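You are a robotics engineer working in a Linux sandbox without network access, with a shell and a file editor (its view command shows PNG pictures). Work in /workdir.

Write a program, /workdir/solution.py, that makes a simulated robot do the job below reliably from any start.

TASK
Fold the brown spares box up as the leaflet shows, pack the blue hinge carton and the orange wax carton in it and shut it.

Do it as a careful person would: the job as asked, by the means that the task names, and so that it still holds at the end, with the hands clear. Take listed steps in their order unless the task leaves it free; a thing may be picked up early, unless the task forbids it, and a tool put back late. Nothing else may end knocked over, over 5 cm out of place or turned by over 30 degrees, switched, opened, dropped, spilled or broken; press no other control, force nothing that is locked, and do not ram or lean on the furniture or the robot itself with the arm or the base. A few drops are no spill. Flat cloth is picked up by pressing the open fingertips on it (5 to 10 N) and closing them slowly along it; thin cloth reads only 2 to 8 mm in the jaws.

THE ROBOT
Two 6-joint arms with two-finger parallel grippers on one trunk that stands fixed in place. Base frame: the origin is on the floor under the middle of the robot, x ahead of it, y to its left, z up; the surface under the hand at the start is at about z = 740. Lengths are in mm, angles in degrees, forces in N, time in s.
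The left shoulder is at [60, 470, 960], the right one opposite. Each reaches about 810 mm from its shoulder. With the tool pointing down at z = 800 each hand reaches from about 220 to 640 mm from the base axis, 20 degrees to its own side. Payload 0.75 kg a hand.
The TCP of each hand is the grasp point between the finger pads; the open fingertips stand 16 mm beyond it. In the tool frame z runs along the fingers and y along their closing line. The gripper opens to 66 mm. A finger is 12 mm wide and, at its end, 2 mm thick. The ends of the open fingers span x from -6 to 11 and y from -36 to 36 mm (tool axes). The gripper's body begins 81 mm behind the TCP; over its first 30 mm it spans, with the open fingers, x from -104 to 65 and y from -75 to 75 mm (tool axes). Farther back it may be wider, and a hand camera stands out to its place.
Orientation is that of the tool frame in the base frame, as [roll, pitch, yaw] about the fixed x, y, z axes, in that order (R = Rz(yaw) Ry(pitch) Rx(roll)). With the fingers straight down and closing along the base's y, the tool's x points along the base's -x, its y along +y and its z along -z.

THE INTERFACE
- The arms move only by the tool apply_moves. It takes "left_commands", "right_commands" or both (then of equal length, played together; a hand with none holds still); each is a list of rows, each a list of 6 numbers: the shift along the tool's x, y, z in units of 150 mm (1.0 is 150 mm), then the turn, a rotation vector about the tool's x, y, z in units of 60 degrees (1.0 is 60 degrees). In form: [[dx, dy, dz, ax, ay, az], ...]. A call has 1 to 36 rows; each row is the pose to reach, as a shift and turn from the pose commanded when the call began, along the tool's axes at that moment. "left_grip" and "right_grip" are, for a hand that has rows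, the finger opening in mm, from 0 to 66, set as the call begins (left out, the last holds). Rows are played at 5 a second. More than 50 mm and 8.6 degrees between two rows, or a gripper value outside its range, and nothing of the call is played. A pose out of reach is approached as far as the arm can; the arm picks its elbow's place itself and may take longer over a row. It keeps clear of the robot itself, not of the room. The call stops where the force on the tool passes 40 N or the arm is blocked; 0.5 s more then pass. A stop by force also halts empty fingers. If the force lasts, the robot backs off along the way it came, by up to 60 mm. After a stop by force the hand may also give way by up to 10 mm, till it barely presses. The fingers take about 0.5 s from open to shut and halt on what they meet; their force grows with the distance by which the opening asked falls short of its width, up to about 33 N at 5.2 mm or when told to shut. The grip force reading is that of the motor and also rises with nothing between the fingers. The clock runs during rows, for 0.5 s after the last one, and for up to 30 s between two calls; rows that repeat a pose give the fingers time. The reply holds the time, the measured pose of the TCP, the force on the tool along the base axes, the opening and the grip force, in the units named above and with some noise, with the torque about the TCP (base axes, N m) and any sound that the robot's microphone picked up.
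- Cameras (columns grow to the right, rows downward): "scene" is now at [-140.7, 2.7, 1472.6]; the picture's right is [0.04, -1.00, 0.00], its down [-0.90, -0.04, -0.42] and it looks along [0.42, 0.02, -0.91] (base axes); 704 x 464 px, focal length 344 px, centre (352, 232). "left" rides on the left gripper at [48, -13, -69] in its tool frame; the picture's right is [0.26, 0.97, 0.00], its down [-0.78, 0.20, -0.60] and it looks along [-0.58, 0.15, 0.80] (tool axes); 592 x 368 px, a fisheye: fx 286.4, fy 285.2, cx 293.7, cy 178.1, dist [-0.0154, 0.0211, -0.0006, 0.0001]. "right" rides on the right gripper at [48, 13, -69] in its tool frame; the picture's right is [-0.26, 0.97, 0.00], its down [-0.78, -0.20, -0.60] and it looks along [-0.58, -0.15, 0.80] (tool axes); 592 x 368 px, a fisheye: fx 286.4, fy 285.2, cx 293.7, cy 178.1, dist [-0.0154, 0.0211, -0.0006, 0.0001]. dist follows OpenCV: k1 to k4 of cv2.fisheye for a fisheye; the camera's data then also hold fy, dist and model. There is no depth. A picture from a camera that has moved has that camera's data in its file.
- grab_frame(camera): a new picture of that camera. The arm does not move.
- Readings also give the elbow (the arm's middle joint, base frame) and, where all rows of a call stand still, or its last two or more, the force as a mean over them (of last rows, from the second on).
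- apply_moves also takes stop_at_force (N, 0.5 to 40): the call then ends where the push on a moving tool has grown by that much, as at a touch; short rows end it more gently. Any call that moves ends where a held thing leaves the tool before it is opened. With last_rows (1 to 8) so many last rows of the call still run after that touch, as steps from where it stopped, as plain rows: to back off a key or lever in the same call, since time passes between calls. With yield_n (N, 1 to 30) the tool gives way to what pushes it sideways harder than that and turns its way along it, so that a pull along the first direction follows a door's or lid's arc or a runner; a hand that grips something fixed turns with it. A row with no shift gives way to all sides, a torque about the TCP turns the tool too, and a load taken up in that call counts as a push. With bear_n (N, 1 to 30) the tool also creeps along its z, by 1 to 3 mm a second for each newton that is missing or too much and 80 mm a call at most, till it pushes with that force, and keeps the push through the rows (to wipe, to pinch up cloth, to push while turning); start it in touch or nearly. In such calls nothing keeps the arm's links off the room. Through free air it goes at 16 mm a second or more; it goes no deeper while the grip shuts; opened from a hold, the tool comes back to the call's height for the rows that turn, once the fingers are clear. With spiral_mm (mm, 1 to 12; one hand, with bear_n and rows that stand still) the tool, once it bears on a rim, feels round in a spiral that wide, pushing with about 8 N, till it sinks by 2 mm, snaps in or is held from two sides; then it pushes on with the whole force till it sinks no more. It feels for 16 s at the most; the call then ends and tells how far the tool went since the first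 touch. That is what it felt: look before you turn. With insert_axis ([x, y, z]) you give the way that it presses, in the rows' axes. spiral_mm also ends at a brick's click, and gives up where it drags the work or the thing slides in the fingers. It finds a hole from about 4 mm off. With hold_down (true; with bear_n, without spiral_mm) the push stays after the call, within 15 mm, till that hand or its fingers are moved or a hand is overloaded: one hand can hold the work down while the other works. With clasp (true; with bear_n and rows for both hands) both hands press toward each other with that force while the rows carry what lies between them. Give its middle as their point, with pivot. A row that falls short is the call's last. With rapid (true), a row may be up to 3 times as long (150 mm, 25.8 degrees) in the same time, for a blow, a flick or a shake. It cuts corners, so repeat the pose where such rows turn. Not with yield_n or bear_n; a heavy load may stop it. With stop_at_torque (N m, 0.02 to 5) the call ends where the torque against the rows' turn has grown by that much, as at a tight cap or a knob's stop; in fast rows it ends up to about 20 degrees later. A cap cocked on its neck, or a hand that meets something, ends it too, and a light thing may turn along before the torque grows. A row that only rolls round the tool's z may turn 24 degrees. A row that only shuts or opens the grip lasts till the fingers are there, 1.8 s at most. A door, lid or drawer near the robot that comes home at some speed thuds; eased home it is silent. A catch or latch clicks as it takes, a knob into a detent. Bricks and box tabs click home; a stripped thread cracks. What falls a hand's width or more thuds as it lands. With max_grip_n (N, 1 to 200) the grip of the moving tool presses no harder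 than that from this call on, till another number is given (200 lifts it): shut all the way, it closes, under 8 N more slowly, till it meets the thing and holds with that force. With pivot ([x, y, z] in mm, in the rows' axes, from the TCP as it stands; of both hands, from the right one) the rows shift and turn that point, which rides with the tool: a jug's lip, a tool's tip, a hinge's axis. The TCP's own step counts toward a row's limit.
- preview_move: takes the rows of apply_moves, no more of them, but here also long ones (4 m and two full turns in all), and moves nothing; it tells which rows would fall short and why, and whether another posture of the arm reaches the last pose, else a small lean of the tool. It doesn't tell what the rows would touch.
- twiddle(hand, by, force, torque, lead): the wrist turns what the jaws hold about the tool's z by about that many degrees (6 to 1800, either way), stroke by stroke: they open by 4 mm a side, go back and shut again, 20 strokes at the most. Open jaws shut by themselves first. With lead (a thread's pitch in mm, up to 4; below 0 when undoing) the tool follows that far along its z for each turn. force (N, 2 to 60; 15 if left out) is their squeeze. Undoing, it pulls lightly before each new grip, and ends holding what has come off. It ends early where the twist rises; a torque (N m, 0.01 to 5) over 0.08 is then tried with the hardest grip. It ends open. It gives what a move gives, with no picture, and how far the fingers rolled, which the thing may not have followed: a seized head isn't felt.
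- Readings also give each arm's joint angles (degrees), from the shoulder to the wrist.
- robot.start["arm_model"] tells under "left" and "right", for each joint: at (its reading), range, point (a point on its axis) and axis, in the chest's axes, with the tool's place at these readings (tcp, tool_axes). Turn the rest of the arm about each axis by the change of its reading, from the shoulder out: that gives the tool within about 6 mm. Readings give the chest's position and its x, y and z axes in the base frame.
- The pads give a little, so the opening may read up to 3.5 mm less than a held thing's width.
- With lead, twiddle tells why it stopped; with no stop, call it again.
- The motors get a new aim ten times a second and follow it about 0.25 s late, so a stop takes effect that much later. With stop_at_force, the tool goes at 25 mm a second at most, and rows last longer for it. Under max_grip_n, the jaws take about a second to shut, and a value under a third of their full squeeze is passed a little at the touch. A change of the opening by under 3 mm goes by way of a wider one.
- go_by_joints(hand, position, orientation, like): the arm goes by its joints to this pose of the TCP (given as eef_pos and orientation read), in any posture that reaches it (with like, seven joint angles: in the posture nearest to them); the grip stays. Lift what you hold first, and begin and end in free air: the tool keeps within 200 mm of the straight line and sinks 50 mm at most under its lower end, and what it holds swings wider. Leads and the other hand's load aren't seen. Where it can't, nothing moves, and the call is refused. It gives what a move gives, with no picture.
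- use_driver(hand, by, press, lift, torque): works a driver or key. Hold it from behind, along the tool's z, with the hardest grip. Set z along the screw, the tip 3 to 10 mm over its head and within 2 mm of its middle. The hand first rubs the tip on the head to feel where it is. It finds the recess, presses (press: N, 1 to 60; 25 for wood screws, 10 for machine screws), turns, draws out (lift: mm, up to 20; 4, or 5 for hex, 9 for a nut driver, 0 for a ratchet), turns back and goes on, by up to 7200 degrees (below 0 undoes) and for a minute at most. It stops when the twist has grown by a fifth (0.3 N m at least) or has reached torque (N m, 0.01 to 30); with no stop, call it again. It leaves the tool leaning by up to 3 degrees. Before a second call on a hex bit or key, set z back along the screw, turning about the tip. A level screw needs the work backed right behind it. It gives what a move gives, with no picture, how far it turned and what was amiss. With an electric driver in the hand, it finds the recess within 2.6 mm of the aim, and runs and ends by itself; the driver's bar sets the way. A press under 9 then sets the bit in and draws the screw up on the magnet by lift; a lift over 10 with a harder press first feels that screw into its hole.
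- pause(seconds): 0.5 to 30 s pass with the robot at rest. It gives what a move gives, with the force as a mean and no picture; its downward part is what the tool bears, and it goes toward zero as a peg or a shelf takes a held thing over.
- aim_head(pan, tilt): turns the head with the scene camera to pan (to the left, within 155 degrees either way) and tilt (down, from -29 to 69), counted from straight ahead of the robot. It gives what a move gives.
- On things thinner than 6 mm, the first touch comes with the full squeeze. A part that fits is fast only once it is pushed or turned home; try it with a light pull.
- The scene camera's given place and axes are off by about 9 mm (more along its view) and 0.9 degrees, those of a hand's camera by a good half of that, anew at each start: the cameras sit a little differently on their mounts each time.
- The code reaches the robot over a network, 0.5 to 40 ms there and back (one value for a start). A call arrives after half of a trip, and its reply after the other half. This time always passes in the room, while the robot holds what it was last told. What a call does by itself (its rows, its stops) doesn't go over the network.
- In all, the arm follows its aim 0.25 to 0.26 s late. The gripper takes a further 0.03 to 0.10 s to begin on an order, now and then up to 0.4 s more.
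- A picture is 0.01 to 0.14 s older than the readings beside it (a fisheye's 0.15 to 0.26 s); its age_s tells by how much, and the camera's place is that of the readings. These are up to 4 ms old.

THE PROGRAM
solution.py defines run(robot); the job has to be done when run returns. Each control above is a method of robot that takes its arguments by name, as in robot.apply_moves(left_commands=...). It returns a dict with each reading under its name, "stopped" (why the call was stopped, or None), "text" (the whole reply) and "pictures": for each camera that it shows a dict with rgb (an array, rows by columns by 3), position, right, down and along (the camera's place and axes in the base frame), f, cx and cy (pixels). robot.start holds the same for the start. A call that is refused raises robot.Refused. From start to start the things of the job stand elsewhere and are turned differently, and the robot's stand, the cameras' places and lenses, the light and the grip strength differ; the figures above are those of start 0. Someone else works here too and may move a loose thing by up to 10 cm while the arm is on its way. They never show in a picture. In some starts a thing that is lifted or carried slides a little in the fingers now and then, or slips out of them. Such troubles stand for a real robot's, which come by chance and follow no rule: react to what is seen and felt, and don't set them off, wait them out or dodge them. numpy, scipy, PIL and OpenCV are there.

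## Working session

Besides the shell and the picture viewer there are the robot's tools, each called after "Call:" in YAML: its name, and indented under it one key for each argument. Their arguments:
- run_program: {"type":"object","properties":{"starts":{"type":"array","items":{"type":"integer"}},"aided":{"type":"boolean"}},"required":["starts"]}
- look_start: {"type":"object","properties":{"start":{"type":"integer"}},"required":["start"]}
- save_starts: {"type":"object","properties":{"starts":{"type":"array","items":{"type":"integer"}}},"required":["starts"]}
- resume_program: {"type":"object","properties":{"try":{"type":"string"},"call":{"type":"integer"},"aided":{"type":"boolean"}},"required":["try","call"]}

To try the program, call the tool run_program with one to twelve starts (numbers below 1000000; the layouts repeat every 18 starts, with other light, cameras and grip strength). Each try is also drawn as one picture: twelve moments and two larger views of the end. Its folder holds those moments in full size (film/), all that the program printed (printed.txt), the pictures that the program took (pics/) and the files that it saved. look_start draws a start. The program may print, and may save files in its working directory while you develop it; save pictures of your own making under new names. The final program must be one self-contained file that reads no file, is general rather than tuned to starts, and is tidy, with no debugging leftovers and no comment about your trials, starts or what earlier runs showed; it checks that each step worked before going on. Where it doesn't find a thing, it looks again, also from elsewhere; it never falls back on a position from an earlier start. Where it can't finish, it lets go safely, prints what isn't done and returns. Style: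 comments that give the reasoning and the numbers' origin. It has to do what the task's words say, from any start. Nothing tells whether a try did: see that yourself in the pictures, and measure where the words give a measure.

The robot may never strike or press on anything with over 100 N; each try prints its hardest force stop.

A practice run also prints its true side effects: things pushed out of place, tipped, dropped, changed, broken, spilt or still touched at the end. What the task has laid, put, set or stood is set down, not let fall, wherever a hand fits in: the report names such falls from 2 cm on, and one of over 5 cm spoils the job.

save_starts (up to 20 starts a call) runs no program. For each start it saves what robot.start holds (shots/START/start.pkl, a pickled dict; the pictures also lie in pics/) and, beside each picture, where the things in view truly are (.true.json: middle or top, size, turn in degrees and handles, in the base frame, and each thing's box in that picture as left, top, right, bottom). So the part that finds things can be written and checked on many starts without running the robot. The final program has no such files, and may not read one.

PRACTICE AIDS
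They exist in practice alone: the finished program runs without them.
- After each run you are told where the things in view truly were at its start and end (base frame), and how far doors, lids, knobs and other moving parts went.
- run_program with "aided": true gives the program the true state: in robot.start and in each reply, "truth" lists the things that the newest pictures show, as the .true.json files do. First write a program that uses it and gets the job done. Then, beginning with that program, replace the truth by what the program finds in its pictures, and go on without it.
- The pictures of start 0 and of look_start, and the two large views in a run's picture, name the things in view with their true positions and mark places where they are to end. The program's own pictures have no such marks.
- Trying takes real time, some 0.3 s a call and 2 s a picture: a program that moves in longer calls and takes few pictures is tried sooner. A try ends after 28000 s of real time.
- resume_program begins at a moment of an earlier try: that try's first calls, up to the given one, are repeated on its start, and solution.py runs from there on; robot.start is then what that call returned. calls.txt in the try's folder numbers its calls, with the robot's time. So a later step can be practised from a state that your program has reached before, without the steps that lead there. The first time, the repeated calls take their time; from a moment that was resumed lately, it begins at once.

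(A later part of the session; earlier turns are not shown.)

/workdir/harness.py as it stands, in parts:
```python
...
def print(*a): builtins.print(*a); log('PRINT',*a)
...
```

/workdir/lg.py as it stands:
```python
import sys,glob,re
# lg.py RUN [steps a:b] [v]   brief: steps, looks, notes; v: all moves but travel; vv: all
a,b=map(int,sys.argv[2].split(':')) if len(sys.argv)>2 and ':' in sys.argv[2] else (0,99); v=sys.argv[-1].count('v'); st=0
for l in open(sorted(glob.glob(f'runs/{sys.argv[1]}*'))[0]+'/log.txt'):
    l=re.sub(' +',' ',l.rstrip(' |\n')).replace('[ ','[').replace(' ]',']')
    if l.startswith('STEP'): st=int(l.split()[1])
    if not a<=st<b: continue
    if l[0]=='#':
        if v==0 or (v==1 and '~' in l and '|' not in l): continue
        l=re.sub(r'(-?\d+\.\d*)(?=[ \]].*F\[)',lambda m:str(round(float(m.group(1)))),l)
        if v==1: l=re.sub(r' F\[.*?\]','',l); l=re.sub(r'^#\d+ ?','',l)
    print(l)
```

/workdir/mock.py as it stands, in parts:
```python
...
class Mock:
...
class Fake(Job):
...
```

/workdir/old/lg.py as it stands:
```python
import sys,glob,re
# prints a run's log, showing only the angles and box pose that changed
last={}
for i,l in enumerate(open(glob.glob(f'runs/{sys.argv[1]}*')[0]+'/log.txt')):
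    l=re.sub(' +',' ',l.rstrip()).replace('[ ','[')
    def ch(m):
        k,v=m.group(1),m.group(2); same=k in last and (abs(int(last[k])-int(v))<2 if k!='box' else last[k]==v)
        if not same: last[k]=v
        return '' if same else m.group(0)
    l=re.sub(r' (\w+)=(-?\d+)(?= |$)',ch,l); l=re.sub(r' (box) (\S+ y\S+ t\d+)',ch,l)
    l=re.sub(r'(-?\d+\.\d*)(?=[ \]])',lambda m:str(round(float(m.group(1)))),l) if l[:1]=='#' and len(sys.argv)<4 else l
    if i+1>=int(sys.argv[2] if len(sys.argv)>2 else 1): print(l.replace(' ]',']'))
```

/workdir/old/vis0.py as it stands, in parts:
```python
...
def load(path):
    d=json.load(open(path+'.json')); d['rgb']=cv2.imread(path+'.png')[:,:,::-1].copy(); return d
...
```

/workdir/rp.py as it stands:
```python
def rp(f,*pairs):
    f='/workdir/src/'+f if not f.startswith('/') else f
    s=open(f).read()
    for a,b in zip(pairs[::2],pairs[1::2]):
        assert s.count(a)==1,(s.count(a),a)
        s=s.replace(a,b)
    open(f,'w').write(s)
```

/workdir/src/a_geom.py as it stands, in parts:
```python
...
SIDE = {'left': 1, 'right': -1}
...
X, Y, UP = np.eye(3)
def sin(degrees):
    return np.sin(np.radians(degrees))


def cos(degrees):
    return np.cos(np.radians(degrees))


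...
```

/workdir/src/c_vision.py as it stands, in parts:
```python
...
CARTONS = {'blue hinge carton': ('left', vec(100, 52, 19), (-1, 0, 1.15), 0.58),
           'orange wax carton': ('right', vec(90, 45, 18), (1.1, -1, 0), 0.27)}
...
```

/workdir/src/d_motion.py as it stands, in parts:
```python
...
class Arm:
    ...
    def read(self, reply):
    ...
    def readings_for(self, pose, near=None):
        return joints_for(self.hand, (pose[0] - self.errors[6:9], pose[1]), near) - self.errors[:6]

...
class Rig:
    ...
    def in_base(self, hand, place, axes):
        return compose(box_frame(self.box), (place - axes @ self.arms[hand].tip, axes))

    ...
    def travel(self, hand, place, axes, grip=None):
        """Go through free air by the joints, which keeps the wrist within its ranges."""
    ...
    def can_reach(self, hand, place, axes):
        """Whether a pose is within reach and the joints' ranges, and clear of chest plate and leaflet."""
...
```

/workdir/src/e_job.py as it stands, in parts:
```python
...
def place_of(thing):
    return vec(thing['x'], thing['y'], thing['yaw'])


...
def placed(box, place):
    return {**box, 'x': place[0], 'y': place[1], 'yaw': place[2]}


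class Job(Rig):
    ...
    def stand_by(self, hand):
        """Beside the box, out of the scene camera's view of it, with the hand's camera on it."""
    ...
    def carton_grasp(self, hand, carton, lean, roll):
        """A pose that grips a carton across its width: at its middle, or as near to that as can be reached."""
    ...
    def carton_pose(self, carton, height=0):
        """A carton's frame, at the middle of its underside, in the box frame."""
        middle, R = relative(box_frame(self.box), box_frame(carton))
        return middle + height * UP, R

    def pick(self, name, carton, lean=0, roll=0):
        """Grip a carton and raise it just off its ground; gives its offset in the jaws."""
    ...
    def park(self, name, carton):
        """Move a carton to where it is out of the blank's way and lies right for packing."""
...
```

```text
truly, at the end (base frame, mm): brown spares box left wall top middle [375.0, 111.0, 804.0], turned to 91.8 degrees (shut 90.0, open 0.0); brown spares box right wall top middle [377.0, -100.0, 804.0], turned to 92.3 degrees (shut 90.0, open 0.0); brown spares box left outer wall middle [375.0, 114.0, 773.0], turned to 89.6 degrees (shut 90.0, open 0.0); brown spares box left lid wing middle [374.0, 103.0, 779.0], turned to 89.0 degrees (shut 90.0, open 0.0); brown spares box left inner wall middle [375.0, 107.0, 773.0], turned to 87.5 degrees (shut 90.0, open 0.0); brown spares box right outer wall middle [377.0, -103.0, 773.0], turned to 89.6 degrees (shut 90.0, open 0.0); brown spares box right lid wing middle [377.0, -92.0, 779.0], turned to 89.0 degrees (shut 90.0, open 0.0); brown spares box right inner wall middle [377.0, -96.0, 773.0], turned to 87.1 degrees (shut 90.0, open 0.0); brown spares box lid middle [376.0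, 6.0, 802.0], turned to 90.8 degrees (shut 90.0, open 0.0); brown spares box front wall middle [309.0, 5.0, 773.0], turned to 89.1 degrees (shut 90.0, open 0.0)
truly, parts that move: brown spares box left back ear turns from 90 (shut) to 0 (open) degrees: 0 at the start, -63.1 to 146.4 on the way, 89.6 at the end; brown spares box left outer wall turns from 90 (shut) to 0 (open) degrees: 0 at the start, -3 to 90.4 on the way, 89.6 at the end; brown spares box left wall top turns from 90 (shut) to 0 (open) degrees: 0 at the start, -0.8 to 99.1 on the way, 91.8 at the end; brown spares box left inner wall turns from 90 (shut) to 0 (open) degrees: 0 at the start, 0 to 109.5 on the way, 87.5 at the end; brown spares box left lid wing turns from 90 (shut) to 0 (open) degrees: 0 at the start, 0 to 158.9 on the way, 89 at the end; brown spares box back wall turns from 90 (shut) to 0 (open) degrees: -0 at the start, -0.3 to 157.5 on the way, 91.2 at the end; brown spares box left front ear turns from 90 (shut) to 0 (open) degrees: -0 at the start, -63.9 to 147.4 on the way, 89.6 at the end; brown spares box lid turns from 90 (shut) to 0 (open) degrees: -0 at the start, -7.3 to 90.9 on the way, 90.8 at the end
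DONE

start 52: the program ran to its end; ended at 1032 s after 550 calls; force stops 1, the hardest at 40 N; side effects: none; picture: runs/088_start52/film.png
truly, at the start (base frame, mm): brown spares box middle [320.0, -149.0, 741.0], turned -121.0 degrees; blue hinge carton middle [265.0, 294.0, 749.0], turned -10.0 degrees; brown spares box inside top [323.0, -151.0, 743.0], turned -121.0 degrees; orange wax carton middle [408.0, -461.0, 749.0], turned -1.0 degrees; brown spares box right lid wing middle [425.0, -354.0, 741.0], turned to 0.0 degrees (shut 90.0, open 0.0); brown spares box left front ear middle [308.0, 16.0, 741.0], turned to -0.0 degrees (shut 90.0, open 0.0); brown spares box right back ear middle [333.0, -315.0, 741.0], turned to 0.0 degrees (shut 90.0, open 0.0); brown spares box left outer wall middle [393.0, -30.0, 741.0], turned to 0.0 degrees (shut 90.0, open 0.0); brown spares box front wall middle [237.0, -98.0, 741.0], turned to 0.0 degrees (shut 90.0, open 0.0); brown spares box left wall top middle [411.0, 0.0, 741.0], turned to 0.0 degrees (shut 90.0, open 0.0); brown spares box left inner wall middle [429.0, 30.0, 741.0], turned to 0.0 degrees (shut 90.0, open 0.0); brown spares box lid middle [486.0, -250.0, 741.0], turned to -0.0 degrees (shut 90.0, open 0.0); brown spares box tuck flap middle [565.0, -298.0, 741.0], turned to -0.0 degrees (shut 90.0, open 0.0); brown spares box back wall middle [404.0, -200.0, 741.0], turned to -0.0 degrees (shut 90.0, open 0.0); brown spares box right wall top middle [229.0, -299.0, 741.0], turned to 0.0 degrees (shut 90.0, open 0.0); brown spares box right outer wall middle [247.0, -269.0, 741.0], turned to 0.0 degrees (shut 90.0, open 0.0)
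truly, at the end (base frame, mm): brown spares box left wall top middle [377.0, 108.0, 804.0], turned to 91.1 degrees (shut 90.0, open 0.0); brown spares box right wall top middle [375.0, -103.0, 804.0], turned to 92.1 degrees (shut 90.0, open 0.0); brown spares box left outer wall middle [377.0, 111.0, 773.0], turned to 89.6 degrees (shut 90.0, open 0.0); brown spares box right outer wall middle [375.0, -106.0, 773.0], turned to 89.6 degrees (shut 90.0, open 0.0); brown spares box left lid wing middle [376.0, 100.0, 779.0], turned to 89.1 degrees (shut 90.0, open 0.0); brown spares box left inner wall middle [377.0, 104.0, 773.0], turned to 88.2 degrees (shut 90.0, open 0.0); brown spares box right inner wall middle [375.0, -99.0, 773.0], turned to 87.3 degrees (shut 90.0, open 0.0); brown spares box right lid wing middle [374.0, -93.0, 779.0], turned to 94.2 degrees (shut 90.0, open 0.0); brown spares box lid middle [376.0, 2.0, 802.0], turned to 90.9 degrees (shut 90.0, open 0.0); brown spares box front wall middle [309.0, 3.0, 773.0], turned to 89.1 degrees (shut 90.0, open 0.0); spares box leaflet middle [786.0, -256.0, 873.0], turned -111.0 degrees
truly, parts that move: brown spares box right lid wing turns from 90 (shut) to 0 (open) degrees: 0 at the start, -20.1 to 166.1 on the way, 94.2 at the end; brown spares box left front ear turns from 90 (shut) to 0 (open) degrees: -0 at the start, -68.8 to 148.1 on the way, 89.6 at the end; brown spares box right back ear turns from 90 (shut) to 0 (open) degrees: 0 at the start, -73.7 to 144.6 on the way, 89.6 at the end; brown spares box left outer wall turns from 90 (shut) to 0 (open) degrees: 0 at the start, -0.4 to 90.4 on the way, 89.6 at the end; brown spares box front wall turns from 90 (shut) to 0 (open) degrees: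 0 at the start, -0.1 to 158.1 on the way, 89.1 at the end; brown spares box left wall top turns from 90 (shut) to 0 (open) degrees: 0 at the start, -1.1 to 99 on the way, 91.1 at the end; brown spares box left inner wall turns from 90 (shut) to 0 (open) degrees: 0 at the start, 0 to 108.9 on the way, 88.2 at the end; brown spares box lid turns from 90 (shut) to 0 (open) degrees: -0 at the start, -11.2 to 90.9 on the way, 90.9 at the end
Trying to move the cartons aside: stopped in row 6 (right hand): the force on the tool passed its limit at 40 N (the readings are from after the stop); the commanded pose is now the measured one
DONE
```

```bash
cd /workdir; python3 lg.py 088_start43 4:5 v | cut -c1-170 | head -40; echo; python3 lg.py 088_start52 0:6 v | grep -B9 -A12 STOP | cut -c1-170; echo; python3 lg.py 088_start41 14:15 v | grep -E "CARTON|SEAT|PRINT|pick|carry" | cut -c1-150; echo;  python3 lg.py 088_start45 14:15 v | grep -E "CARTON|SEAT|PRINT|pick|carry|STOP|NOTE|pack" | cut -c1-150; echo; grep -h -B2 -A4 STOP runs/088_start42/log.txt runs/088_start44/log.txt | cut -c1-170
```

```text
STEP 4 move the cartons aside after call 101 t=173
CARTON oran 27 [590.7 -336.9 1.4] ([579.0, -344.0, 749.0], -177.0, 0) ['0.91']
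CARTON oran 28 [590.5 -337.4 4.5] ([579.0, -344.0, 749.0], -177.0, 0) ['0.98']
pick:13 R[122 -430 4] e[0 -1 -1] w65.9/0
pick:16 R[122 -430 3] e[-1 -1 -2] w30.4/0
CARTON oran 29 None ([634.0, -337.0, 749.0], -177.0, 0) ['0.00']
SEAT [0. 0. 0.]
pick:19 R[120 -430 17] e[-2 -1 -2] w30.4/0
PRINT Trying to move the cartons aside: the orange wax carton is not in the jaws
BYJ 114 right back_off
back_off:14 R[120 -430 18] e[0 0 1] w46.4/0
back_off:15 R[121 -430 109] e[1 0 -1] w46.4/0
BYJ 118 left back_off
LOOK3 #123 [315.3 22.1 19.9] err [7.3 4.1 0.6]
CARTON oran 33 [645.9 -328.7 1.3] ([634.0, -337.0, 749.0], -177.0, 0) ['0.90']
PRINT Trying to move the cartons aside: the carton cannot be reached
BYJ 127 right back_off
back_off:14 R[-74 -304 190] e[0 0 0] w65.9/0
back_off:15 R[-74 -304 190] e[0 0 0] w65.9/0
BYJ 131 left back_off
LOOK4 #136 [315.5 22. 19.9] err [7.3 4. 0.7]
CARTON oran 37 [645.8 -328.4 0.5] ([634.0, -337.0, 749.0], -177.0, 0) ['0.89']
PRINT Trying to move the cartons aside: the carton cannot be reached
BYJ 140 right back_off
back_off:14 R[-74 -306 190] e[0 0 0] w65.9/0
back_off:15 R[-74 -306 190] e[0 0 0] w65.9/0
BYJ 144 left back_off
LOOK5 #149 [315.7 21.8 20.] err [7.3 3.8 0.7]
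CARTON oran 41 [647. -328.9 2.] ([634.0, -337.0, 749.0], -177.0, 0) ['0.89']
PRINT Trying to move the cartons aside: the carton cannot be reached
BYJ 153 right back_off
back_off:14 R[-74 -305 190] e[0 0 0] w65.9/0
back_off:15 R[-74 -305 191] e[0 0 0] w65.9/0
BYJ 157 left back_off
LOOK6 #162 [315.9 21.6 20.] err [7.5 3.6 0.8]
CARTON oran 45 [646.1 -328.7 1.6] ([634.0, -337.0, 749.0], -177.0, 0) ['0.89']
PRINT Trying to move the cartons aside: the carton cannot be reached
BYJ 166 right back_off
back_off:14 R[-75 -305 190] e[0 0 0] w65.9/0
back_off:15 R[-75 -305 190] e[0 0 0] w65.9/0

drag:8 R[73 136 7] e[0 0 -1] w54.2/33 | x=316 y=26 yaw=19
press:10 L[11 65 3] e[-1 0 0] w0.0/23
start_wall:17 R[90 -137 20] e[0 -3 -3] w54.5/34 | rbe=14 back=22
start_wall:18 R[91 -136 21] e[0 -2 -1] w66.0/0 | rbe=12
start_wall:20 R[61 -125 96] e[0 1 -1] w66.0/0
LOOK2 #103 [315. 26.6 18.4] err [0. 1.6 0.1] back=21/21 rbe=14/12
STEP 4 move the cartons aside after call 103 t=177
CARTON oran 27 [409. -460.1 179.9] ([408.0, -461.0, 749.0], -1.0, 0) ['0.94']
CARTON oran 28 [406.5 -461.1 -1.8] ([408.0, -461.0, 749.0], -1.0, 0) ['0.99']
STOP 111 stopped in row 6 (right hand): the force on the tool passed its limit at 40 N (the reading
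pick:13 R[-64 -494 18] e[3 -2 13] w66.0/0 | y=25
PRINT Trying to move the cartons aside: stopped in row 6 (right hand): the force on the tool passed its limit at 40 N (the readings are from after the stop); the commande
BYJ 112 right back_off
back_off:14 R[-64 -494 18] e[0 0 0] w66.0/0
back_off:15 R[-63 -494 109] e[1 0 -1] w66.0/0
BYJ 116 left back_off
LOOK3 #121 [315.4 25.1 18.6] err [-0.6 0.5 0.3]
CARTON oran 32 [444.7 -416.6 185.5] ([442.0, -416.0, 749.0], 8.0, 0) ['0.95']
CARTON oran 33 [441. -416.5 8.6] ([442.0, -416.0, 749.0], 8.0, 0) ['0.98']
pick:13 R[-23 -459 5] e[-1 -1 0] w66.0/0
pick:16 R[-24 -459 3] e[-2 -1 -2] w44.2/18
CARTON oran 34 [439.5 -416.7 9.2] ([442.0, -417.0, 749.0], 8.0, 0) ['0.98']

CARTON blue 87 [328.5 446.4 89.6] ([325.0, 439.0, 749.0], -91.0, 0) ['0.91']
CARTON blue 88 [325.2 439.8 90.7] ([325.0, 439.0, 749.0], -91.0, 0) ['0.96']
pick:13 L[-100 440 6] e[0 0 1] w66.1/0
pick:16 L[-101 440 4] e[0 0 -1] w51.4/19
CARTON blue 89 [325.9 439.3 89.4] ([325.0, 438.0, 749.0], -90.0, 0) ['0.99']
SEAT [0.4 -1.2 0.]
pick:19 L[-104 440 17] e[-4 -1 -2] w51.4/19
carry:4 L[-30 186 19] e[0 1 0] w51.4/19
CARTON blue 92 [404.5 186.6 -1.] ([396.0, 183.0, 761.0], -1.0, 5) ['0.99']
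SEAT [6.5 -1.3 2.2]
PRINT Trying to pack the blue hinge carton: the blue hinge carton has slid in the jaws
carry:4 L[-100 442 18] e[-1 0 0] w51.4/18
CARTON blue 96 [330.7 445.7 90.] ([324.0, 438.0, 749.0], 90.0, 0) ['0.92']
CARTON blue 97 [323.6 440.2 90.4] ([324.0, 438.0, 749.0], 90.0, 0) ['0.99']
pick:13 L[-103 440 5] e[-1 -2 0] w66.1/0
pick:16 L[-102 440 5] e[0 -1 0] w51.4/19
CARTON blue 98 [323.5 439.5 90.3] ([323.0, 438.0, 749.0], 90.0, 0) ['0.99']
SEAT [0.7 -0. 0.2]
pick:19 L[-104 441 18] e[-2 0 -1] w51.4/19
carry:4 L[-30 186 18] e[0 1 -1] w51.4/19
CARTON blue 101 [402.5 186.9 -0.6] ([393.0, 182.0, 759.0], 180.0, 2) ['0.97']
SEAT [6.7 -1.4 1.8]
PRINT Trying to pack the blue hinge carton: the blue hinge carton has slid in the jaws
carry:4 L[-100 443 18] e[-2 1 -1] w51.4/18
CARTON blue 105 [328.5 444.3 89.7] ([324.0, 438.0, 749.0], -91.0, 0) ['0.93']
CARTON blue 106 [324.4 439.1 88.5] ([324.0, 438.0, 749.0], -91.0, 0) ['0.98']
pick:13 L[-100 440 6] e[0 0 1] w66.1/0
pick:16 L[-100 440 5] e[0 0 0] w51.4/19
CARTON blue 107 [324.9 437.4 88.9] ([324.0, 438.0, 749.0], -91.0, 0) ['1.00']
SEAT [1.6 -0.5 0.4]
pick:19 L[-102 439 18] e[-2 -1 -1] w51.4/19
carry:4 L[-30 185 18] e[0 0 -1] w51.4/19
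CARTON blue 110 [403.2 185.5 -0.2] ([396.0, 182.0, 760.0], 0.0, 3) ['0.97']
SEAT [5.6 -1.6 1.2]
CARTON blue 112 [431.7 33.4 -0.2] ([430.0, 32.0, 752.0], 0.0, 0) ['0.89']
CARTON blue 112 [433.6 35. 0.2] ([430.0, 32.0, 752.0], 0.0, 0) ['0.91']

STEP 14 pack the blue hinge carton after call 377 t=690
CARTON blue 82 [326.7 443.8 89.1] ([321.0, 442.0, 749.0], -91.0, 0) ['0.92']
CARTON blue 83 [323.9 440.7 89.4] ([321.0, 442.0, 749.0], -91.0, 0) ['0.94']
pick:13 L[-101 439 10] e[2 -2 5] w64.4/0
pick:16 L[-98 440 10] e[6 -1 5] w30.4/2
CARTON blue 84 None ([357.0, 498.0, 749.0], -93.0, 0) ['0.00']
SEAT [0. 0. 0.]
pick:19 L[-104 439 19] e[-1 -2 0] w29.8/0
PRINT Trying to pack the blue hinge carton: the blue hinge carton is not in the jaws
CARTON blue 88 [361.6 498.9 85.4] ([355.0, 498.0, 749.0], -94.0, 0) ['0.94']
CARTON blue 89 [358.9 497. 85.8] ([355.0, 498.0, 749.0], -94.0, 0) ['0.99']
pick:13 L[-68 496 6] e[1 0 1] w65.8/0
pick:16 L[-69 496 4] e[0 0 -1] w51.4/19
CARTON blue 90 [359.6 496.6 85.2] ([355.0, 498.0, 749.0], -94.0, 0) ['0.98']
SEAT [0.4 -0.5 0.]
pick:19 L[-71 496 18] e[-3 -1 -1] w51.4/19
carry:4 L[-103 441 18] e[-1 0 -1] w51.4/19
CARTON blue 91 [324.6 436.1 88.9] ([321.0, 438.0, 749.0], 90.0, 0) ['0.94']
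pick:13 L[-105 435 5] e[-1 -1 0] w66.0/0
pick:16 L[-105 435 4] e[-2 -1 -1] w51.4/20
CARTON blue 92 [325.1 436.3 88.4] ([319.0, 438.0, 749.0], 89.0, 0) ['0.98']
SEAT [-0.2 -0.3 -0.1]
pick:19 L[-106 435 18] e[-3 -2 -1] w51.4/20
carry:4 L[-30 185 17] e[0 0 -2] w51.4/20
CARTON blue 95 [397.9 186.1 -0.7] ([392.0, 185.0, 762.0], -179.0, 1) ['0.97']
SEAT [0.2 0.6 -0.7]
pack:24 L[4 34 19] e[1 2 -2] w51.4/20
CARTON blue 97 [430.3 35.4 -0.3] ([428.0, 35.0, 752.0], -179.0, 0) ['0.94']
CARTON blue 97 [433.8 35.2 -0.1] ([428.0, 35.0, 752.0], -179.0, 0) ['0.98']

#167~fold_front:23 R[-132 -42 69] e[-0.8 -0.2 -0.9] F[-5 -5 4] w65.9/0 |
#168 fold_front:24 R[-131 -41 7] e[0.7 1.3 0.8] F[-7 -7 8] w65.5/0 |
STOP 169 stopped in row 5 (left hand): the force on the tool passed its limit at 40 N (the readings
BYJ 169 left go_on
BYJ 170 right go_on
#172 fold_front:25 R[-55 -48 50] e[12.6 -5.8  1.2] F[-9 -6 3] w65.9/0 | x=360 yaw=16 front=16
LOOK9 #175 [360.2  22.6  15.8] err [ 0.4  1.6 -0. ] front=14/16 rfe=16/6 rbe=17/12
--
#357 lock_side:13 R[-7 -106 6] e[-1.  -0.3 -4.2] F[4 4 8] w9.1/4 | x=426 yaw=1 tilt=0
#358 lock_side:15 R[-10 -106 3] e[-3.8 -0.4 -6.7] F[3 6 7] w10.8/7 | y=0 ri=109
STOP 359 stopped in row 1 (right hand): the held thing left the tool; the commanded pose is now the
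BYJ 359 left go_on
BYJ 360 right go_on
STOP 362 stopped in row 1 (right hand): the held thing left the tool; the commanded pose is now the
BYJ 362 left go_on
BYJ 363 right go_on
#365 lock_side:18 R[-6 -107 22] e[ 0.1 -1.5  0.4] F[-2 -2 -3] w9.5/1 | rt=79 ri=101
#366 lock_side:11 R[-6 -106 22] e[ 0.2 -1.4 -1.6] F[4 5 -9] w8.6/22 |
--
#184~fold_back:35 L[17 49 89] e[-0.6 -0.6  0.9] F[-4 9 3] w0.0/26 | rbe=-10 back=141
#185 fold_back:36 L[18 51 46] e[0.7 0.9 2.4] F[1 1 9] w0.0/26 | lid=10
STOP 186 stopped in row 19 (left hand): the force on the tool passed its limit at 40 N (the reading
BYJ 186 left go_on
BYJ 187 right go_on
#189 fold_back:37 L[11 50 30] e[ 4.2 -0.1  4.5] F[1 2 22] w0.0/0 R[-56 -121 69] e[-0.5 -1.6 -4.2] F[8 3 -11] w2.3/15 | x=337 y=21 yaw=15 rbe=-58 back=157 rw=-15 lid=-7
#191 fold_back:40 L[17 48 103] e[-0.2 -2.  -0.7] F[1 0 -7] w0.0/0 | x=335 rbe=-53 back=152 lid=0
--
#469 fold_wing:20 R[23 -99 116] e[-1.2  0.2 -0.4] F[0 -3 -9] w55.9/0 | x=369 y=6 yaw=0 rw=91 lid=1
#470 fold_wing:20 R[39 -68 119] e[3.2 0.3 2. ] F[-10 -7 5] w56.3/1 | x=373 y=9 yaw=2 rw=132 lid=-1
STOP 471 stopped in row 4 (right hand): the held thing left the tool; the commanded pose is now the
BYJ 471 left go_on
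BYJ 472 right go_on
#474 fold_wing:22 R[64 -70 124] e[ 2.2 -3.1 -1.3] F[10 3 -4] w15.1/1 | x=370 yaw=1 back=89 rw=155
#475 fold_wing:23 R[42 -66 126] e[-0.2  1.1  1.4] F[11 6 -8] w65.9/0 | rw=96 lid=1
--
#499 fold_wing:20 L[23 96 117] e[-2.5 -3.2 -0.3] F[0 3 -9] w55.9/0 | lw=94 lid=-3
#500 fold_wing:20 L[39 68 117] e[ 2.5 -0.6 -0. ] F[-10 6 5] w56.1/0 | x=372 yaw=0 tilt=0 lw=136
STOP 501 stopped in row 4 (left hand): the held thing left the tool; the commanded pose is now the 
BYJ 501 right go_on
BYJ 502 left go_on
#504 fold_wing:22 L[64 69 125] e[ 0.7  1.9 -0.5] F[3 -2 -7] w10.3/2 | back=88 lw=165 lid=2
#505 fold_wing:23 L[43 66 125] e[-0.5 -1.1 -0.1] F[11 -5 -8] w65.3/0 | lw=97
```

```bash
cd /workdir && for r in runs/08[568]*; do b=$(basename $r); [ -f $r/log.txt ] || continue; echo $b $(python3 lg.py $b 6:7 vv | grep -E "press:10|fold_front:25" | sed -E 's/^#[0-9]+ //; s/ w[0-9.]+\/[0-9]+//' | cut -c1-110 | tr '\n' ';'); done 2>/dev/null; grep -h SEAT runs/08[2568]*/log.txt | python3 -c "
import sys,numpy as np
a=np.array([[float(x) for x in l[l.index('[')+1:l.index(']')].split()] for l in sys.stdin]); print(np.sort(np.linalg.norm(a,axis=1)).round(1)[-25:])"; python3 - <<'E'
import json
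for n in range(18):
    T={}
    for c in ('scene','left','right'): T.update({t['name']:t for t in json.load(open(f'/workdir/shots/{n}/pics/000_{c}.true.json'))['things']})
    print(n,*[(k[:4],T[k]['centre'][:2],T[k]['yaw']) for k in T if 'brown' not in k])
print([T[k] for k in T if 'leaflet' in k])
E
```

```text
085_start29 press:10 L[12 63 4] e[1 -1 1] F[-5 10 25];fold_front:25 R[-69 -35 50] e[-1 7 1] F[-13 -4 5] | x=354 yaw=16 front=80;
085_start30 press:10 L[7 64 4] e[0 -2 1] F[-6 10 26];fold_front:25 R[-70 -35 52] e[-2 7 3] F[-14 -4 5] | x=363 y=28 yaw=17 front=76;
085_start31
085_start32 press:10 L[8 64 3] e[-1 -2 0] F[-5 9 22];fold_front:25 R[-71 -36 51] e[-3 6 2] F[-15 -5 4] | x=362 y=19 yaw=17 front=73;
085_start33 press:10 L[5 66 4] e[-1 -2 1] F[-7 12 26];fold_front:25 R[-68 -38 49] e[0 4 0] F[-13 -4 4] | x=366 y=20 yaw=17 front=77;
085_start34
086_start31 press:10 L[9 68 3] e[2 0 0] F[-2 7 24];fold_front:25 R[-70 -37 51] e[-2 5 2] F[-15 -6 5] | x=362 y=17 yaw=17 front=74;
086_start34 press:10 L[12 65 3] e[0 -1 0] F[-6 9 24];fold_front:25 R[-70 -37 51] e[-2 5 2] F[-15 -4 3] | x=362 y=21 yaw=17 front=74;
086_start35 press:10 L[10 63 3] e[1 -1 0] F[-7 12 27];fold_front:25 R[-68 -38 49] e[0 4 0] F[-13 -5 3] | x=358 yaw=18 front=79;
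086_start36 press:10 L[10 65 4] e[1 -2 1] F[-3 9 27];fold_front:25 R[-56 -48 49] e[12 -6 0] F[-11 -7 3] | x=362 yaw=16 front=16;press:10 L[5 68 4] e[5 -2 2] F[1 1 20];fold_front:25 R[-70 -36 50] e[-2 6 1] F[-15 -5 3] | x=368 y=29 yaw=19 front=82;
086_start37 press:10 L[10 66 3] e[0 -2 0] F[-5 9 25] | y=18;fold_front:25 R[-70 -37 51] e[-2 5 2] F[-16 -5 4] | x=364 y=22 yaw=18 front=76;
086_start38 press:10 L[8 65 4] e[0 -1 1] F[-6 9 24];fold_front:25 R[-68 -37 52] e[0 5 3] F[-15 -5 6] | x=366 y=20 yaw=15 front=79;
088_start38 press:10 L[12 63 3] e[0 -1 0] F[-6 12 24];fold_front:25 R[-69 -37 51] e[-1 6 2] F[-15 -6 4] | x=366 y=22 yaw=17 front=76;
088_start39 press:10 L[10 63 4] e[0 -2 1] F[-3 6 22];fold_front:25 R[-69 -35 52] e[-1 7 3] F[-14 -4 4] | x=362 y=28 yaw=17 front=77;
088_start40 press:10 L[12 62 3] e[0 0 0] F[-3 9 25];fold_front:25 R[-70 -37 51] e[-2 5 2] F[-14 -6 3] | x=361 yaw=16 front=80;
088_start41 press:10 L[10 65 4] e[0 0 1] F[-5 12 27];fold_front:25 R[-70 -36 52] e[-2 6 3] F[-17 -6 6] | x=362 y=22 yaw=17 front=73;
088_start42 press:10 L[7 63 5] e[-2 -1 2] F[-6 11 26];fold_front:25 R[-55 -48 50] e[13 -6 1] F[-9 -6 3] | x=360 yaw=16 front=16;press:10 L[4 64 5] e[3 -3 2] F[-5 6 22];fold_front:25 R[-68 -37 50] e[0 5 1] F[-14 -4 3] | x=368 y=24 yaw=18 front=80;
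088_start43
088_start44 press:10 L[6 68 4] e[1 0 1] F[-4 9 26] | x=347;fold_front:25 R[-68 -37 51] e[0 5 2] F[-14 -4 3] | x=355 y=23 yaw=16 front=80;
088_start45 press:10 L[11 66 4] e[1 -1 1] F[-2 6 22];fold_front:25 R[-69 -37 49] e[-1 5 0] F[-15 -5 4] | x=358 y=22 yaw=17 front=76;
088_start46 press:10 L[10 65 3] e[0 -1 0] F[-7 11 25];fold_front:25 R[-69 -39 50] e[-1 3 1] F[-14 -5 3] | x=356 y=22 yaw=18 front=76;
088_start52 press:10 L[12 64 3] e[0 -1 0] F[-4 9 22];fold_front:25 R[-70 -36 50] e[-2 6 1] F[-14 -5 5] | x=363 y=24 yaw=18 front=71;
[ 5.3  5.4  5.4  5.4  5.4  5.5  5.5  5.5  5.6  5.7  5.8  5.9  5.9  6.
  6.   6.3  6.5  6.7  6.9  7.   7.1  7.2  7.7 11.8 16.6]
0 ('blue', [344.0, 340.0], -114.0) ('oran', [314.0, -330.0], 132.0)
1 ('blue', [361.0, 361.0], -173.0) ('oran', [458.0, -244.0], -54.0)
2 ('blue', [240.0, 282.0], -167.0) ('oran', [247.0, -415.0], 42.0)
3 ('blue', [433.0, 365.0], 136.0) ('oran', [458.0, -264.0], 51.0)
4 ('blue', [309.0, 369.0], -119.0) ('oran', [487.0, -360.0], 146.0)
5 ('blue', [431.0, 392.0], -19.0) ('oran', [425.0, -275.0], 124.0)
6 ('blue', [398.0, 430.0], 151.0) ('oran', [399.0, -249.0], 51.0)
7 ('blue', [319.0, 422.0], 35.0) ('oran', [579.0, -344.0], -177.0)
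8 ('blue', [310.0, 402.0], 28.0) ('oran', [461.0, -260.0], -80.0)
9 ('blue', [416.0, 393.0], 44.0) ('oran', [350.0, -379.0], 29.0)
10 ('blue', [343.0, 354.0], 82.0) ('oran', [306.0, -318.0], 164.0)
11 ('blue', [368.0, 291.0], 166.0) ('oran', [398.0, -280.0], 38.0)
12 ('blue', [498.0, 336.0], 79.0) ('oran', [380.0, -221.0], -162.0)
13 ('blue', [284.0, 465.0], 26.0) ('oran', [300.0, -294.0], -122.0)
14 ('blue', [473.0, 330.0], 97.0) ('oran', [275.0, -303.0], -147.0)
15 ('blue', [303.0, 360.0], -152.0) ('oran', [298.0, -305.0], -57.0)
16 ('blue', [265.0, 294.0], -10.0) ('oran', [408.0, -461.0], -1.0)
17 ('blue', [385.0, 331.0], -161.0) ('oran', [401.0, -324.0], -158.0)
[]
```

```bash
cd /workdir && sed -n 70,140p mock.py; cat dv.py; grep -n "HAND\b" src/a_geom.py; grep -h -o "spares box leaflet[^}]*" shots/*/pics/000_scene.true.json | head -3; python3 - <<'E'
import json,glob
for n in range(18):
    T={}
    for c in ('scene','left','right'): T.update({t['name']:t for t in json.load(open(f'/workdir/shots/{n}/pics/000_{c}.true.json'))['things']})
    print(n,[(T[k]['centre'],T[k]['yaw'],T[k].get('size')) for k in T if 'leaflet' in k],end=' ')
E
```

```text
        s.n+=1; s.at='BYJ '+' '.join(here()[:3]); s.free=True; W={}
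        for q in np.linspace(s.q[hand],joints_for(hand,(np.array(position),Rotation.from_euler('xyz',orientation,degrees=True).as_matrix()),np.delete(like,2)),15):
            s.q[hand]=q; s.c[hand]=tool_pose(hand,q); s.check(hand,W)
        s.finish(hand,W); s.st['t']+=2; return s.st
    def aim_head(s,pan,tilt): s.n+=1; return s.st
    def pause(s,seconds): s.n+=1; s.st['t']+=seconds; return s.st
class Fake(Job):
    def view(s,c): s.robot.pics+=1
    def look(s,*h,unsure=None,closely=False): s.box={**s.box,**(unsure or {})}; closely and s.close_views(*h); s.views('scene',*h); s.clicks+=1; return 0
    def find_blank(s): t=s.robot.T['brown spares box']; s.box=dict(x=t['centre'][0],y=t['centre'][1],yaw=t['yaw']+90); s.views('scene')
    def calibrate(s,shots,scene):
        if len(shots)<2*len(CALIBRATION_VIEWS): print('  shots',[h[0] for h,_,_ in shots])
        if os.environ.get('Q'): print(*[f'{h} {q.round()}' for h,_,q in shots],sep='\n')
    def locate(s,name,*a):
        m=s.robot
        if name not in m.held: return m.cart[name]
        c=compose(m.c[CARTONS[name][0]],m.held[name]); return dict(x=c[0][0],y=c[0][1],yaw=np.degrees(np.arctan2(c[1][1,0],c[1][0,0])))
    def call(s,*a,**k): s.clicks+=1; return Job.call(s,*a,**k)
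if os.environ.get("SHOVE"):
    _ff=Job.fold_front
    def ff(s): _ff(s); s.box=placed(s.box,(372,30,21))
    Job.fold_front=ff
if __name__=='__main__':
    last=int(sys.argv[1])
    for n in map(int,sys.argv[2:]):
        m=Mock(n); job=m.job=Fake(m); job.box=dict(x=300,y=0,yaw=0)
        for what,step,_ in job.steps()[:last]:
            try: step()
            except Trouble as e: print('  TROUBLE',what,e)
        print('layout',n,m.n,'calls',m.pics,'pics',round(m.st['t']),'s')
# dev: loads the sources into this namespace
import glob,pickle,json,time,sys,os
for _f in sorted(glob.glob('/workdir/src/[a-y]_*.py')): exec(compile(open(_f).read(),_f,'exec'))
np.set_printoptions(precision=1,suppress=True,linewidth=200)
def jq(r,h): return np.delete(np.array(r[h+'_joint angles'],float),2)
TN={'front wall':'front','back wall':'back','tuck flap':'flap','lid':'lid'}
for _s in SIDE: TN.update({f'{_s} front ear':f'{_s} front ear',f'{_s} back ear':f'{_s} back ear',f'{_s} outer wall':f'{_s} outer',f'{_s} wall top':f'{_s} top',f'{_s} inner wall':f'{_s} inner',f'{_s} lid wing':f'{_s} wing'})
def truebox(T):
    b={}
    for t in T:
        if t['name']=='brown spares box': b.update(x=t['centre'][0],y=t['centre'][1],yaw=t['yaw']+90)
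        elif 'now' in t and t['name'].startswith('brown'): b[TN[t['name'][17:]]]=t['now']
    return b
def draw(view,box,pose=None,z=3,crop=True):
    sh=Shape(box); m,l,k,s=view.expected(sh,pose); px,n=view.lines(sh,m,l,s,pose)
    im=cv2.resize(view.picture['rgb'][:,:,::-1],None,fx=z*view.scale,fy=z*view.scale,interpolation=cv2.INTER_CUBIC); im=(255*(im/255)**.75).astype('uint8')
    M=view.match(sh,3,pose); ok=set(M[0][np.abs(view.misfit(sh,M,pose))<1])
    for i,p,nn,kk in zip(m,px,n,k):
        c=((p+.5)*z-.5); cv2.circle(im,tuple((c*16).astype(int).tolist()),20,[(255,255,0),(0,255,0),(255,255,255)][kk] if i in ok else (0,0,255),-1,cv2.LINE_AA,4)
    if not view.fisheye and crop:
        c=np.clip(((px.min(0)+px.max(0))/2).astype(int),(148,92),view.size-(148,92)).astype(int); im=im[(c[1]-92)*z:(c[1]+92)*z,(c[0]-148)*z:(c[0]+148)*z]
    elif view.fisheye: im=im[::-1,::-1]
    return np.ascontiguousarray(im)
def mont(ims,cols=2,f='/workdir/v/a.png'):
    ims=list(ims)
    while len(ims)%cols: ims.append(0*ims[0])
    cv2.imwrite(f,np.vstack([np.hstack(ims[i:i+cols]) for i in range(0,len(ims),cols)]))
def loadrun(run):
    taken,looks=pickle.load(open(glob.glob(f'/workdir/runs/{run}*')[0]+'/pics.pkl','rb'))
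    def mkview(i):
        t=taken[i]; v=View({**t['picture'],'rgb':cv2.imdecode(t['picture']['rgb'],1)},t['pose'],np.zeros((0,4))); v.middles,v.radii=t['middles'],t['radii']; return v
    return taken,looks,mkview
def ab(k): return k if ' ' not in k else ''.join(w[0] for w in k.split())
def viewsof(taken,L):
    a,b=L['views']; sc=[j for j in range(a,b) if taken[j]['cam']=='scene']; return range(a,sc[1] if len(sc)>1 else b)
104:UPPER_ARM, FOREARM, HAND = vec(60, 0, 300), 300., 199.8
121:    pose = wrist + bent[:, 0] * HAND, bent @ rot(X, -s * q[5]) @ TOOL_AXES
133:    wrist = pose[0] - HAND * pose[1][:, 2] - shoulder(hand)
0 [] 1 [] 2 [] 3 [] 4 [] 5 [] 6 [] 7 [] 8 [] 9 [] 10 [] 11 [] 12 [] 13 [] 14 [] 15 [] 16 [] 17 [] 
```

```bash
cd /workdir && cat > t5.py <<'E'
import sys; sys.argv=['x']; src=open('mock.py').read(); exec(src[:src.index("if __name__")])
rng=np.random.default_rng(0); bad=tot=0
for n in range(18):
    m=Mock(n); job=Fake(m); job.box=dict(x=315,y=25,yaw=20)
    for name,c in m.cart.items():
        h=CARTONS[name][0]; out=[]
        for _ in range(16):
            a=rng.uniform(0,360); d=rng.uniform(40,100); k=dict(x=c['x']+d*cos(a)+rng.normal()*5,y=c['y']+d*sin(a),yaw=c['yaw']+rng.uniform(-20,20)); tot+=1
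            if k['x']-abs(cos(k['yaw']))*47-abs(sin(k['yaw']))*24<165: continue
            try:
                p,ax=job.carton_grasp(h,k,0,0)
                if not job.can_reach(h,p+90*UP,ax): out.append('H'+str(place_of(k).round()))
            except Trouble: out.append(str(place_of(k).round())); bad+=1
        if out: print(n,name[:4],*out)
print(bad,tot)
E
python3 t5.py; grep -l leaflet shots/*/pics/*.json | head; python3 - <<'E'
import pickle,glob
for r in sorted(glob.glob('runs/08[2568]*/pics.pkl')):
    taken,looks=pickle.load(open(r,'rb'))
    print(r[5:16],[(t['centre'],t['yaw'],t.get('size')) for t in taken[-1]['truth'] if 'leaflet' in t['name']])
E
```

```text
2 oran [ 213. -470.   60.] [ 216. -396.   60.]
4 blue [ 212.  379. -106.]
7 oran [ 658. -392. -193.] [ 679. -337. -180.]
13 oran [ 217. -346. -115.]
6 576
082_start23 []
082_start25 []
082_start28 [([786.0, -87.0, 873.0], -80.0, [420.0, 193.0, 265.0])]
082_start29 []
085_start29 []
085_start30 []
085_start32 [([736.0, -80.0, 873.0], -101.0, [420.0, 193.0, 265.0])]
085_start33 [([807.0, -89.0, 873.0], -83.0, [420.0, 193.0, 265.0])]
086_start31 [([767.0, -123.0, 873.0], -93.0, [420.0, 193.0, 265.0])]
086_start34 [([786.0, -256.0, 873.0], -111.0, [420.0, 193.0, 265.0])]
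086_start35 [([749.0, -130.0, 873.0], -106.0, [420.0, 193.0, 265.0])]
086_start36 [([791.0, -130.0, 873.0], -91.0, [420.0, 193.0, 265.0])]
086_start37 [([785.0, -119.0, 873.0], -81.0, [420.0, 193.0, 265.0])]
086_start38 []
088_start38 []
088_start39 []
088_start40 [([763.0, -160.0, 873.0], -105.0, [420.0, 193.0, 265.0])]
088_start41 []
088_start42 [([825.0, -20.0, 873.0], -92.0, [420.0, 193.0, 265.0])]
088_start43 []
088_start44 []
088_start45 []
088_start46 [([786.0, -87.0, 873.0], -80.0, [420.0, 193.0, 265.0])]
088_start52 [([786.0, -256.0, 873.0], -111.0, [420.0, 193.0, 265.0])]
```

```bash
cd /workdir && python3 - <<'E'
from rp import rp
rp('e_job.py','''    def carton_grasp(self, hand, carton, lean, roll):
        """A pose that grips a carton across its width: at its middle, or as near to that as can be reached."""
        middle, R = self.carton_pose(carton)
        choices = product((0, 12, -12, 24, -24), (0, 14, -14, 28, -28))
        for tilt, along in sorted(choices, key=lambda choice: np.hypot(*choice)):
''','''    def carton_grasp(self, hand, carton, lean, rolls):
        """A pose that grips a carton across its width: at its middle, or as near to that as can be reached."""
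        middle, R = self.carton_pose(carton)
        choices = product((0, 12, -12, 24, -24, 36, -36, 48), (0, 14, -14, 28, -28))
        for roll, (tilt, along) in product(rolls, sorted(choices, key=lambda choice: np.hypot(*choice))):
''','def pick(self, name, carton, lean=0, roll=0):','def pick(self, name, carton, lean=0, rolls=(0, 180)):',
'''            place, axes = self.carton_grasp(hand, carton, lean, roll)
''','''            place, axes = self.carton_grasp(hand, carton, lean, rolls)
''','''carton, lean, roll)
        self.travel(hand, place + 70''','''carton, lean, rolls)
        self.travel(hand, place + 70''','carton), 15, 180)','carton), 15, [180])')
E
python3 t5.py; cat > t6.py <<'E'
import sys; sys.argv=['x']; src=open('mock.py').read(); exec(src[:src.index("if __name__")])
for n,name,k in [(7,1,(646,-329,1)),(7,1,(679,-337,0)),(7,1,(658,-392,-13)),(7,1,(680,-320,15)),(2,1,(213,-470,60)),(2,1,(216,-396,60)),(4,0,(212,379,-106)),(13,1,(217,-346,-115))]:
    m=Mock(n); job=m.job=Fake(m); job.box=dict(x=315,y=25,yaw=20,back=21); name=list(CARTONS)[name]; h=CARTONS[name][0]
    m.cart[name]=placed({},k); print(n,name,k)
    for e in SIDE: job.stand_by(e)
    try:
        p,ax=job.carton_grasp(h,m.cart[name],0,(0,180)); print('  dir',ax[:,2]*100,'off',p-job.carton_pose(m.cart[name])[0],job.arms[h].readings_for(job.in_base(h,p,ax)))
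        job.park(name,m.cart[name]); print('  q',m.q[h]); job.stand_by(h)
    except Trouble as e: print('  TROUBLE',e)
E
python3 t6.py
```

```text
7 orange wax carton (646, -329, 1)
  dir [ 55.6 -19.1 -80.9] off [0. 0. 5.] [ 16.8  46.6  85.7 -36.2  15.7  48. ]
  7 r travel:13 pick:7 park:6 d405-far -68 at [ 678. -347. 1009.] f--far -47 f+-far -46 rail-far -11
  8 r BYJ travel:16 pick:7 park:6 f+-far -46 at [ 678. -347. 1009.] f--far -47 rail-far -11 d405-far -68
  10 r travel:13 pick:12 park:6 f+-far -41 at [ 676. -347.  983.] f--far -43 rail-far -8 d405-far -66
  11 r BYJ travel:16 pick:12 park:6 f+-far -41 at [ 676. -347.  983.] f--far -43 rail-far -8 d405-far -66
  12 r pick:13 park:6 f+-far -46 at [ 679. -346.  918.] f--far -48 rail-far -12 d405-far -69
  TROUBLE a finger has come down on the orange wax carton
7 orange wax carton (679, -337, 0)
  dir [ 55.2 -20.1 -80.9] off [-26.3   9.6   5. ] [ 15.9  47.1  84.7 -35.3  16.2  47.3]
  7 r travel:13 pick:7 park:6 d405-far -72 at [ 682. -355. 1009.] f--far -52 f+-far -51 rail-far -14
  8 r BYJ travel:16 pick:7 park:6 f+-far -51 at [ 682. -355. 1009.] f--far -52 rail-far -14 d405-far -72
  10 r travel:13 pick:12 park:6 f+-far -47 at [ 680. -356.  983.] f--far -47 rail-far -11 d405-far -70
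  11 r BYJ travel:16 pick:12 park:6 f+-far -47 at [ 680. -356.  983.] f--far -47 rail-far -11 d405-far -70
  12 r pick:13 park:6 f+-far -52 at [ 683. -355.  918.] f--far -52 rail-far -15 d405-far -73
  TROUBLE a finger has come down on the orange wax carton
7 orange wax carton (658, -392, -13)
  dir [ 49.3 -32.  -80.9] off [-11.7   7.6   5. ] [ 13.3  45.7  87.6 -48.8  20.2  68.8]
  7 r travel:13 pick:7 park:6 d405-far -70 at [ 680. -376. 1009.] f+-far -53 f--far -38 rail-far -26
  8 r BYJ travel:16 pick:7 park:6 f+-far -53 at [ 680. -376. 1009.] f--far -38 rail-far -26 d405-far -70
  10 r travel:13 pick:12 park:6 f+-far -49 at [ 678. -376.  983.] f--far -33 rail-far -23 d405-far -68
  11 r BYJ travel:16 pick:12 park:6 f+-far -49 at [ 678. -376.  983.] f--far -33 rail-far -23 d405-far -68
  12 r pick:13 park:6 f+-far -53 at [ 681. -375.  918.] f--far -38 rail-far -27 d405-far -71
  TROUBLE a finger has come down on the orange wax carton
7 orange wax carton (680, -320, 15)
  dir [ 74.   -6.5 -66.9] off [0. 0. 5.] [  13.1   50.3   85.3  159.1    3.9 -160.4]
  7 r BYJ travel:7 pick:7 park:6 d405-far -73 at [ 683. -343. 1012.] f--far -89 rail-far -46 f+-far -72
  8 r travel:13 pick:7 park:6 f+-far -72 at [ 683. -343. 1012.] f--far -89 rail-far -46 d405-far -73
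  9 r BYJ travel:16 pick:7 park:6 f+-far -72 at [ 683. -343. 1012.] f--far -89 rail-far -46 d405-far -73
  11 r BYJ travel:7 pick:12 park:6 f+-far -72 at [ 680. -340.  986.] f--far -89 rail-far -46 d405-far -73
  12 r travel:13 pick:12 park:6 f+-far -67 at [ 680. -340.  986.] f--far -84 rail-far -42 d405-far -70
  13 r BYJ travel:16 pick:12 park:6 f+-far -67 at [ 680. -340.  986.] f--far -84 rail-far -42 d405-far -70
  14 r pick:13 park:6 f+-far -71 at [ 683. -339.  921.] f--far -89 rail-far -46 d405-far -73 jump [  13.   47.   85.  134.    2. -135.]
  TROUBLE a finger has come down on the orange wax carton
2 orange wax carton (213, -470, 60)
  TROUBLE the carton cannot be reached
2 orange wax carton (216, -396, 60)
  TROUBLE the carton cannot be reached
4 blue hinge carton (212, 379, -106)
  TROUBLE the carton cannot be reached
13 orange wax carton (217, -346, -115)
  TROUBLE the carton cannot be reachedTraceback (most recent call last):
  File "/workdir/t5.py", line 11, in <module>
    p,ax=job.carton_grasp(h,k,0,0)
         ~~~~~~~~~~~~~~~~^^^^^^^^^
  File "/workdir/src/e_job.py", line 594, in carton_grasp
    for roll, (tilt, along) in product(rolls, sorted(choices, key=lambda choice: np.hypot(*choice))):
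                               ~~~~~~~^^^^^^^^^^^^^^^^^^^^^^^^^^^^^^^^^^^^^^^^^^^^^^^^^^^^^^^^^^^^^^
TypeError: 'int' object is not iterable
```

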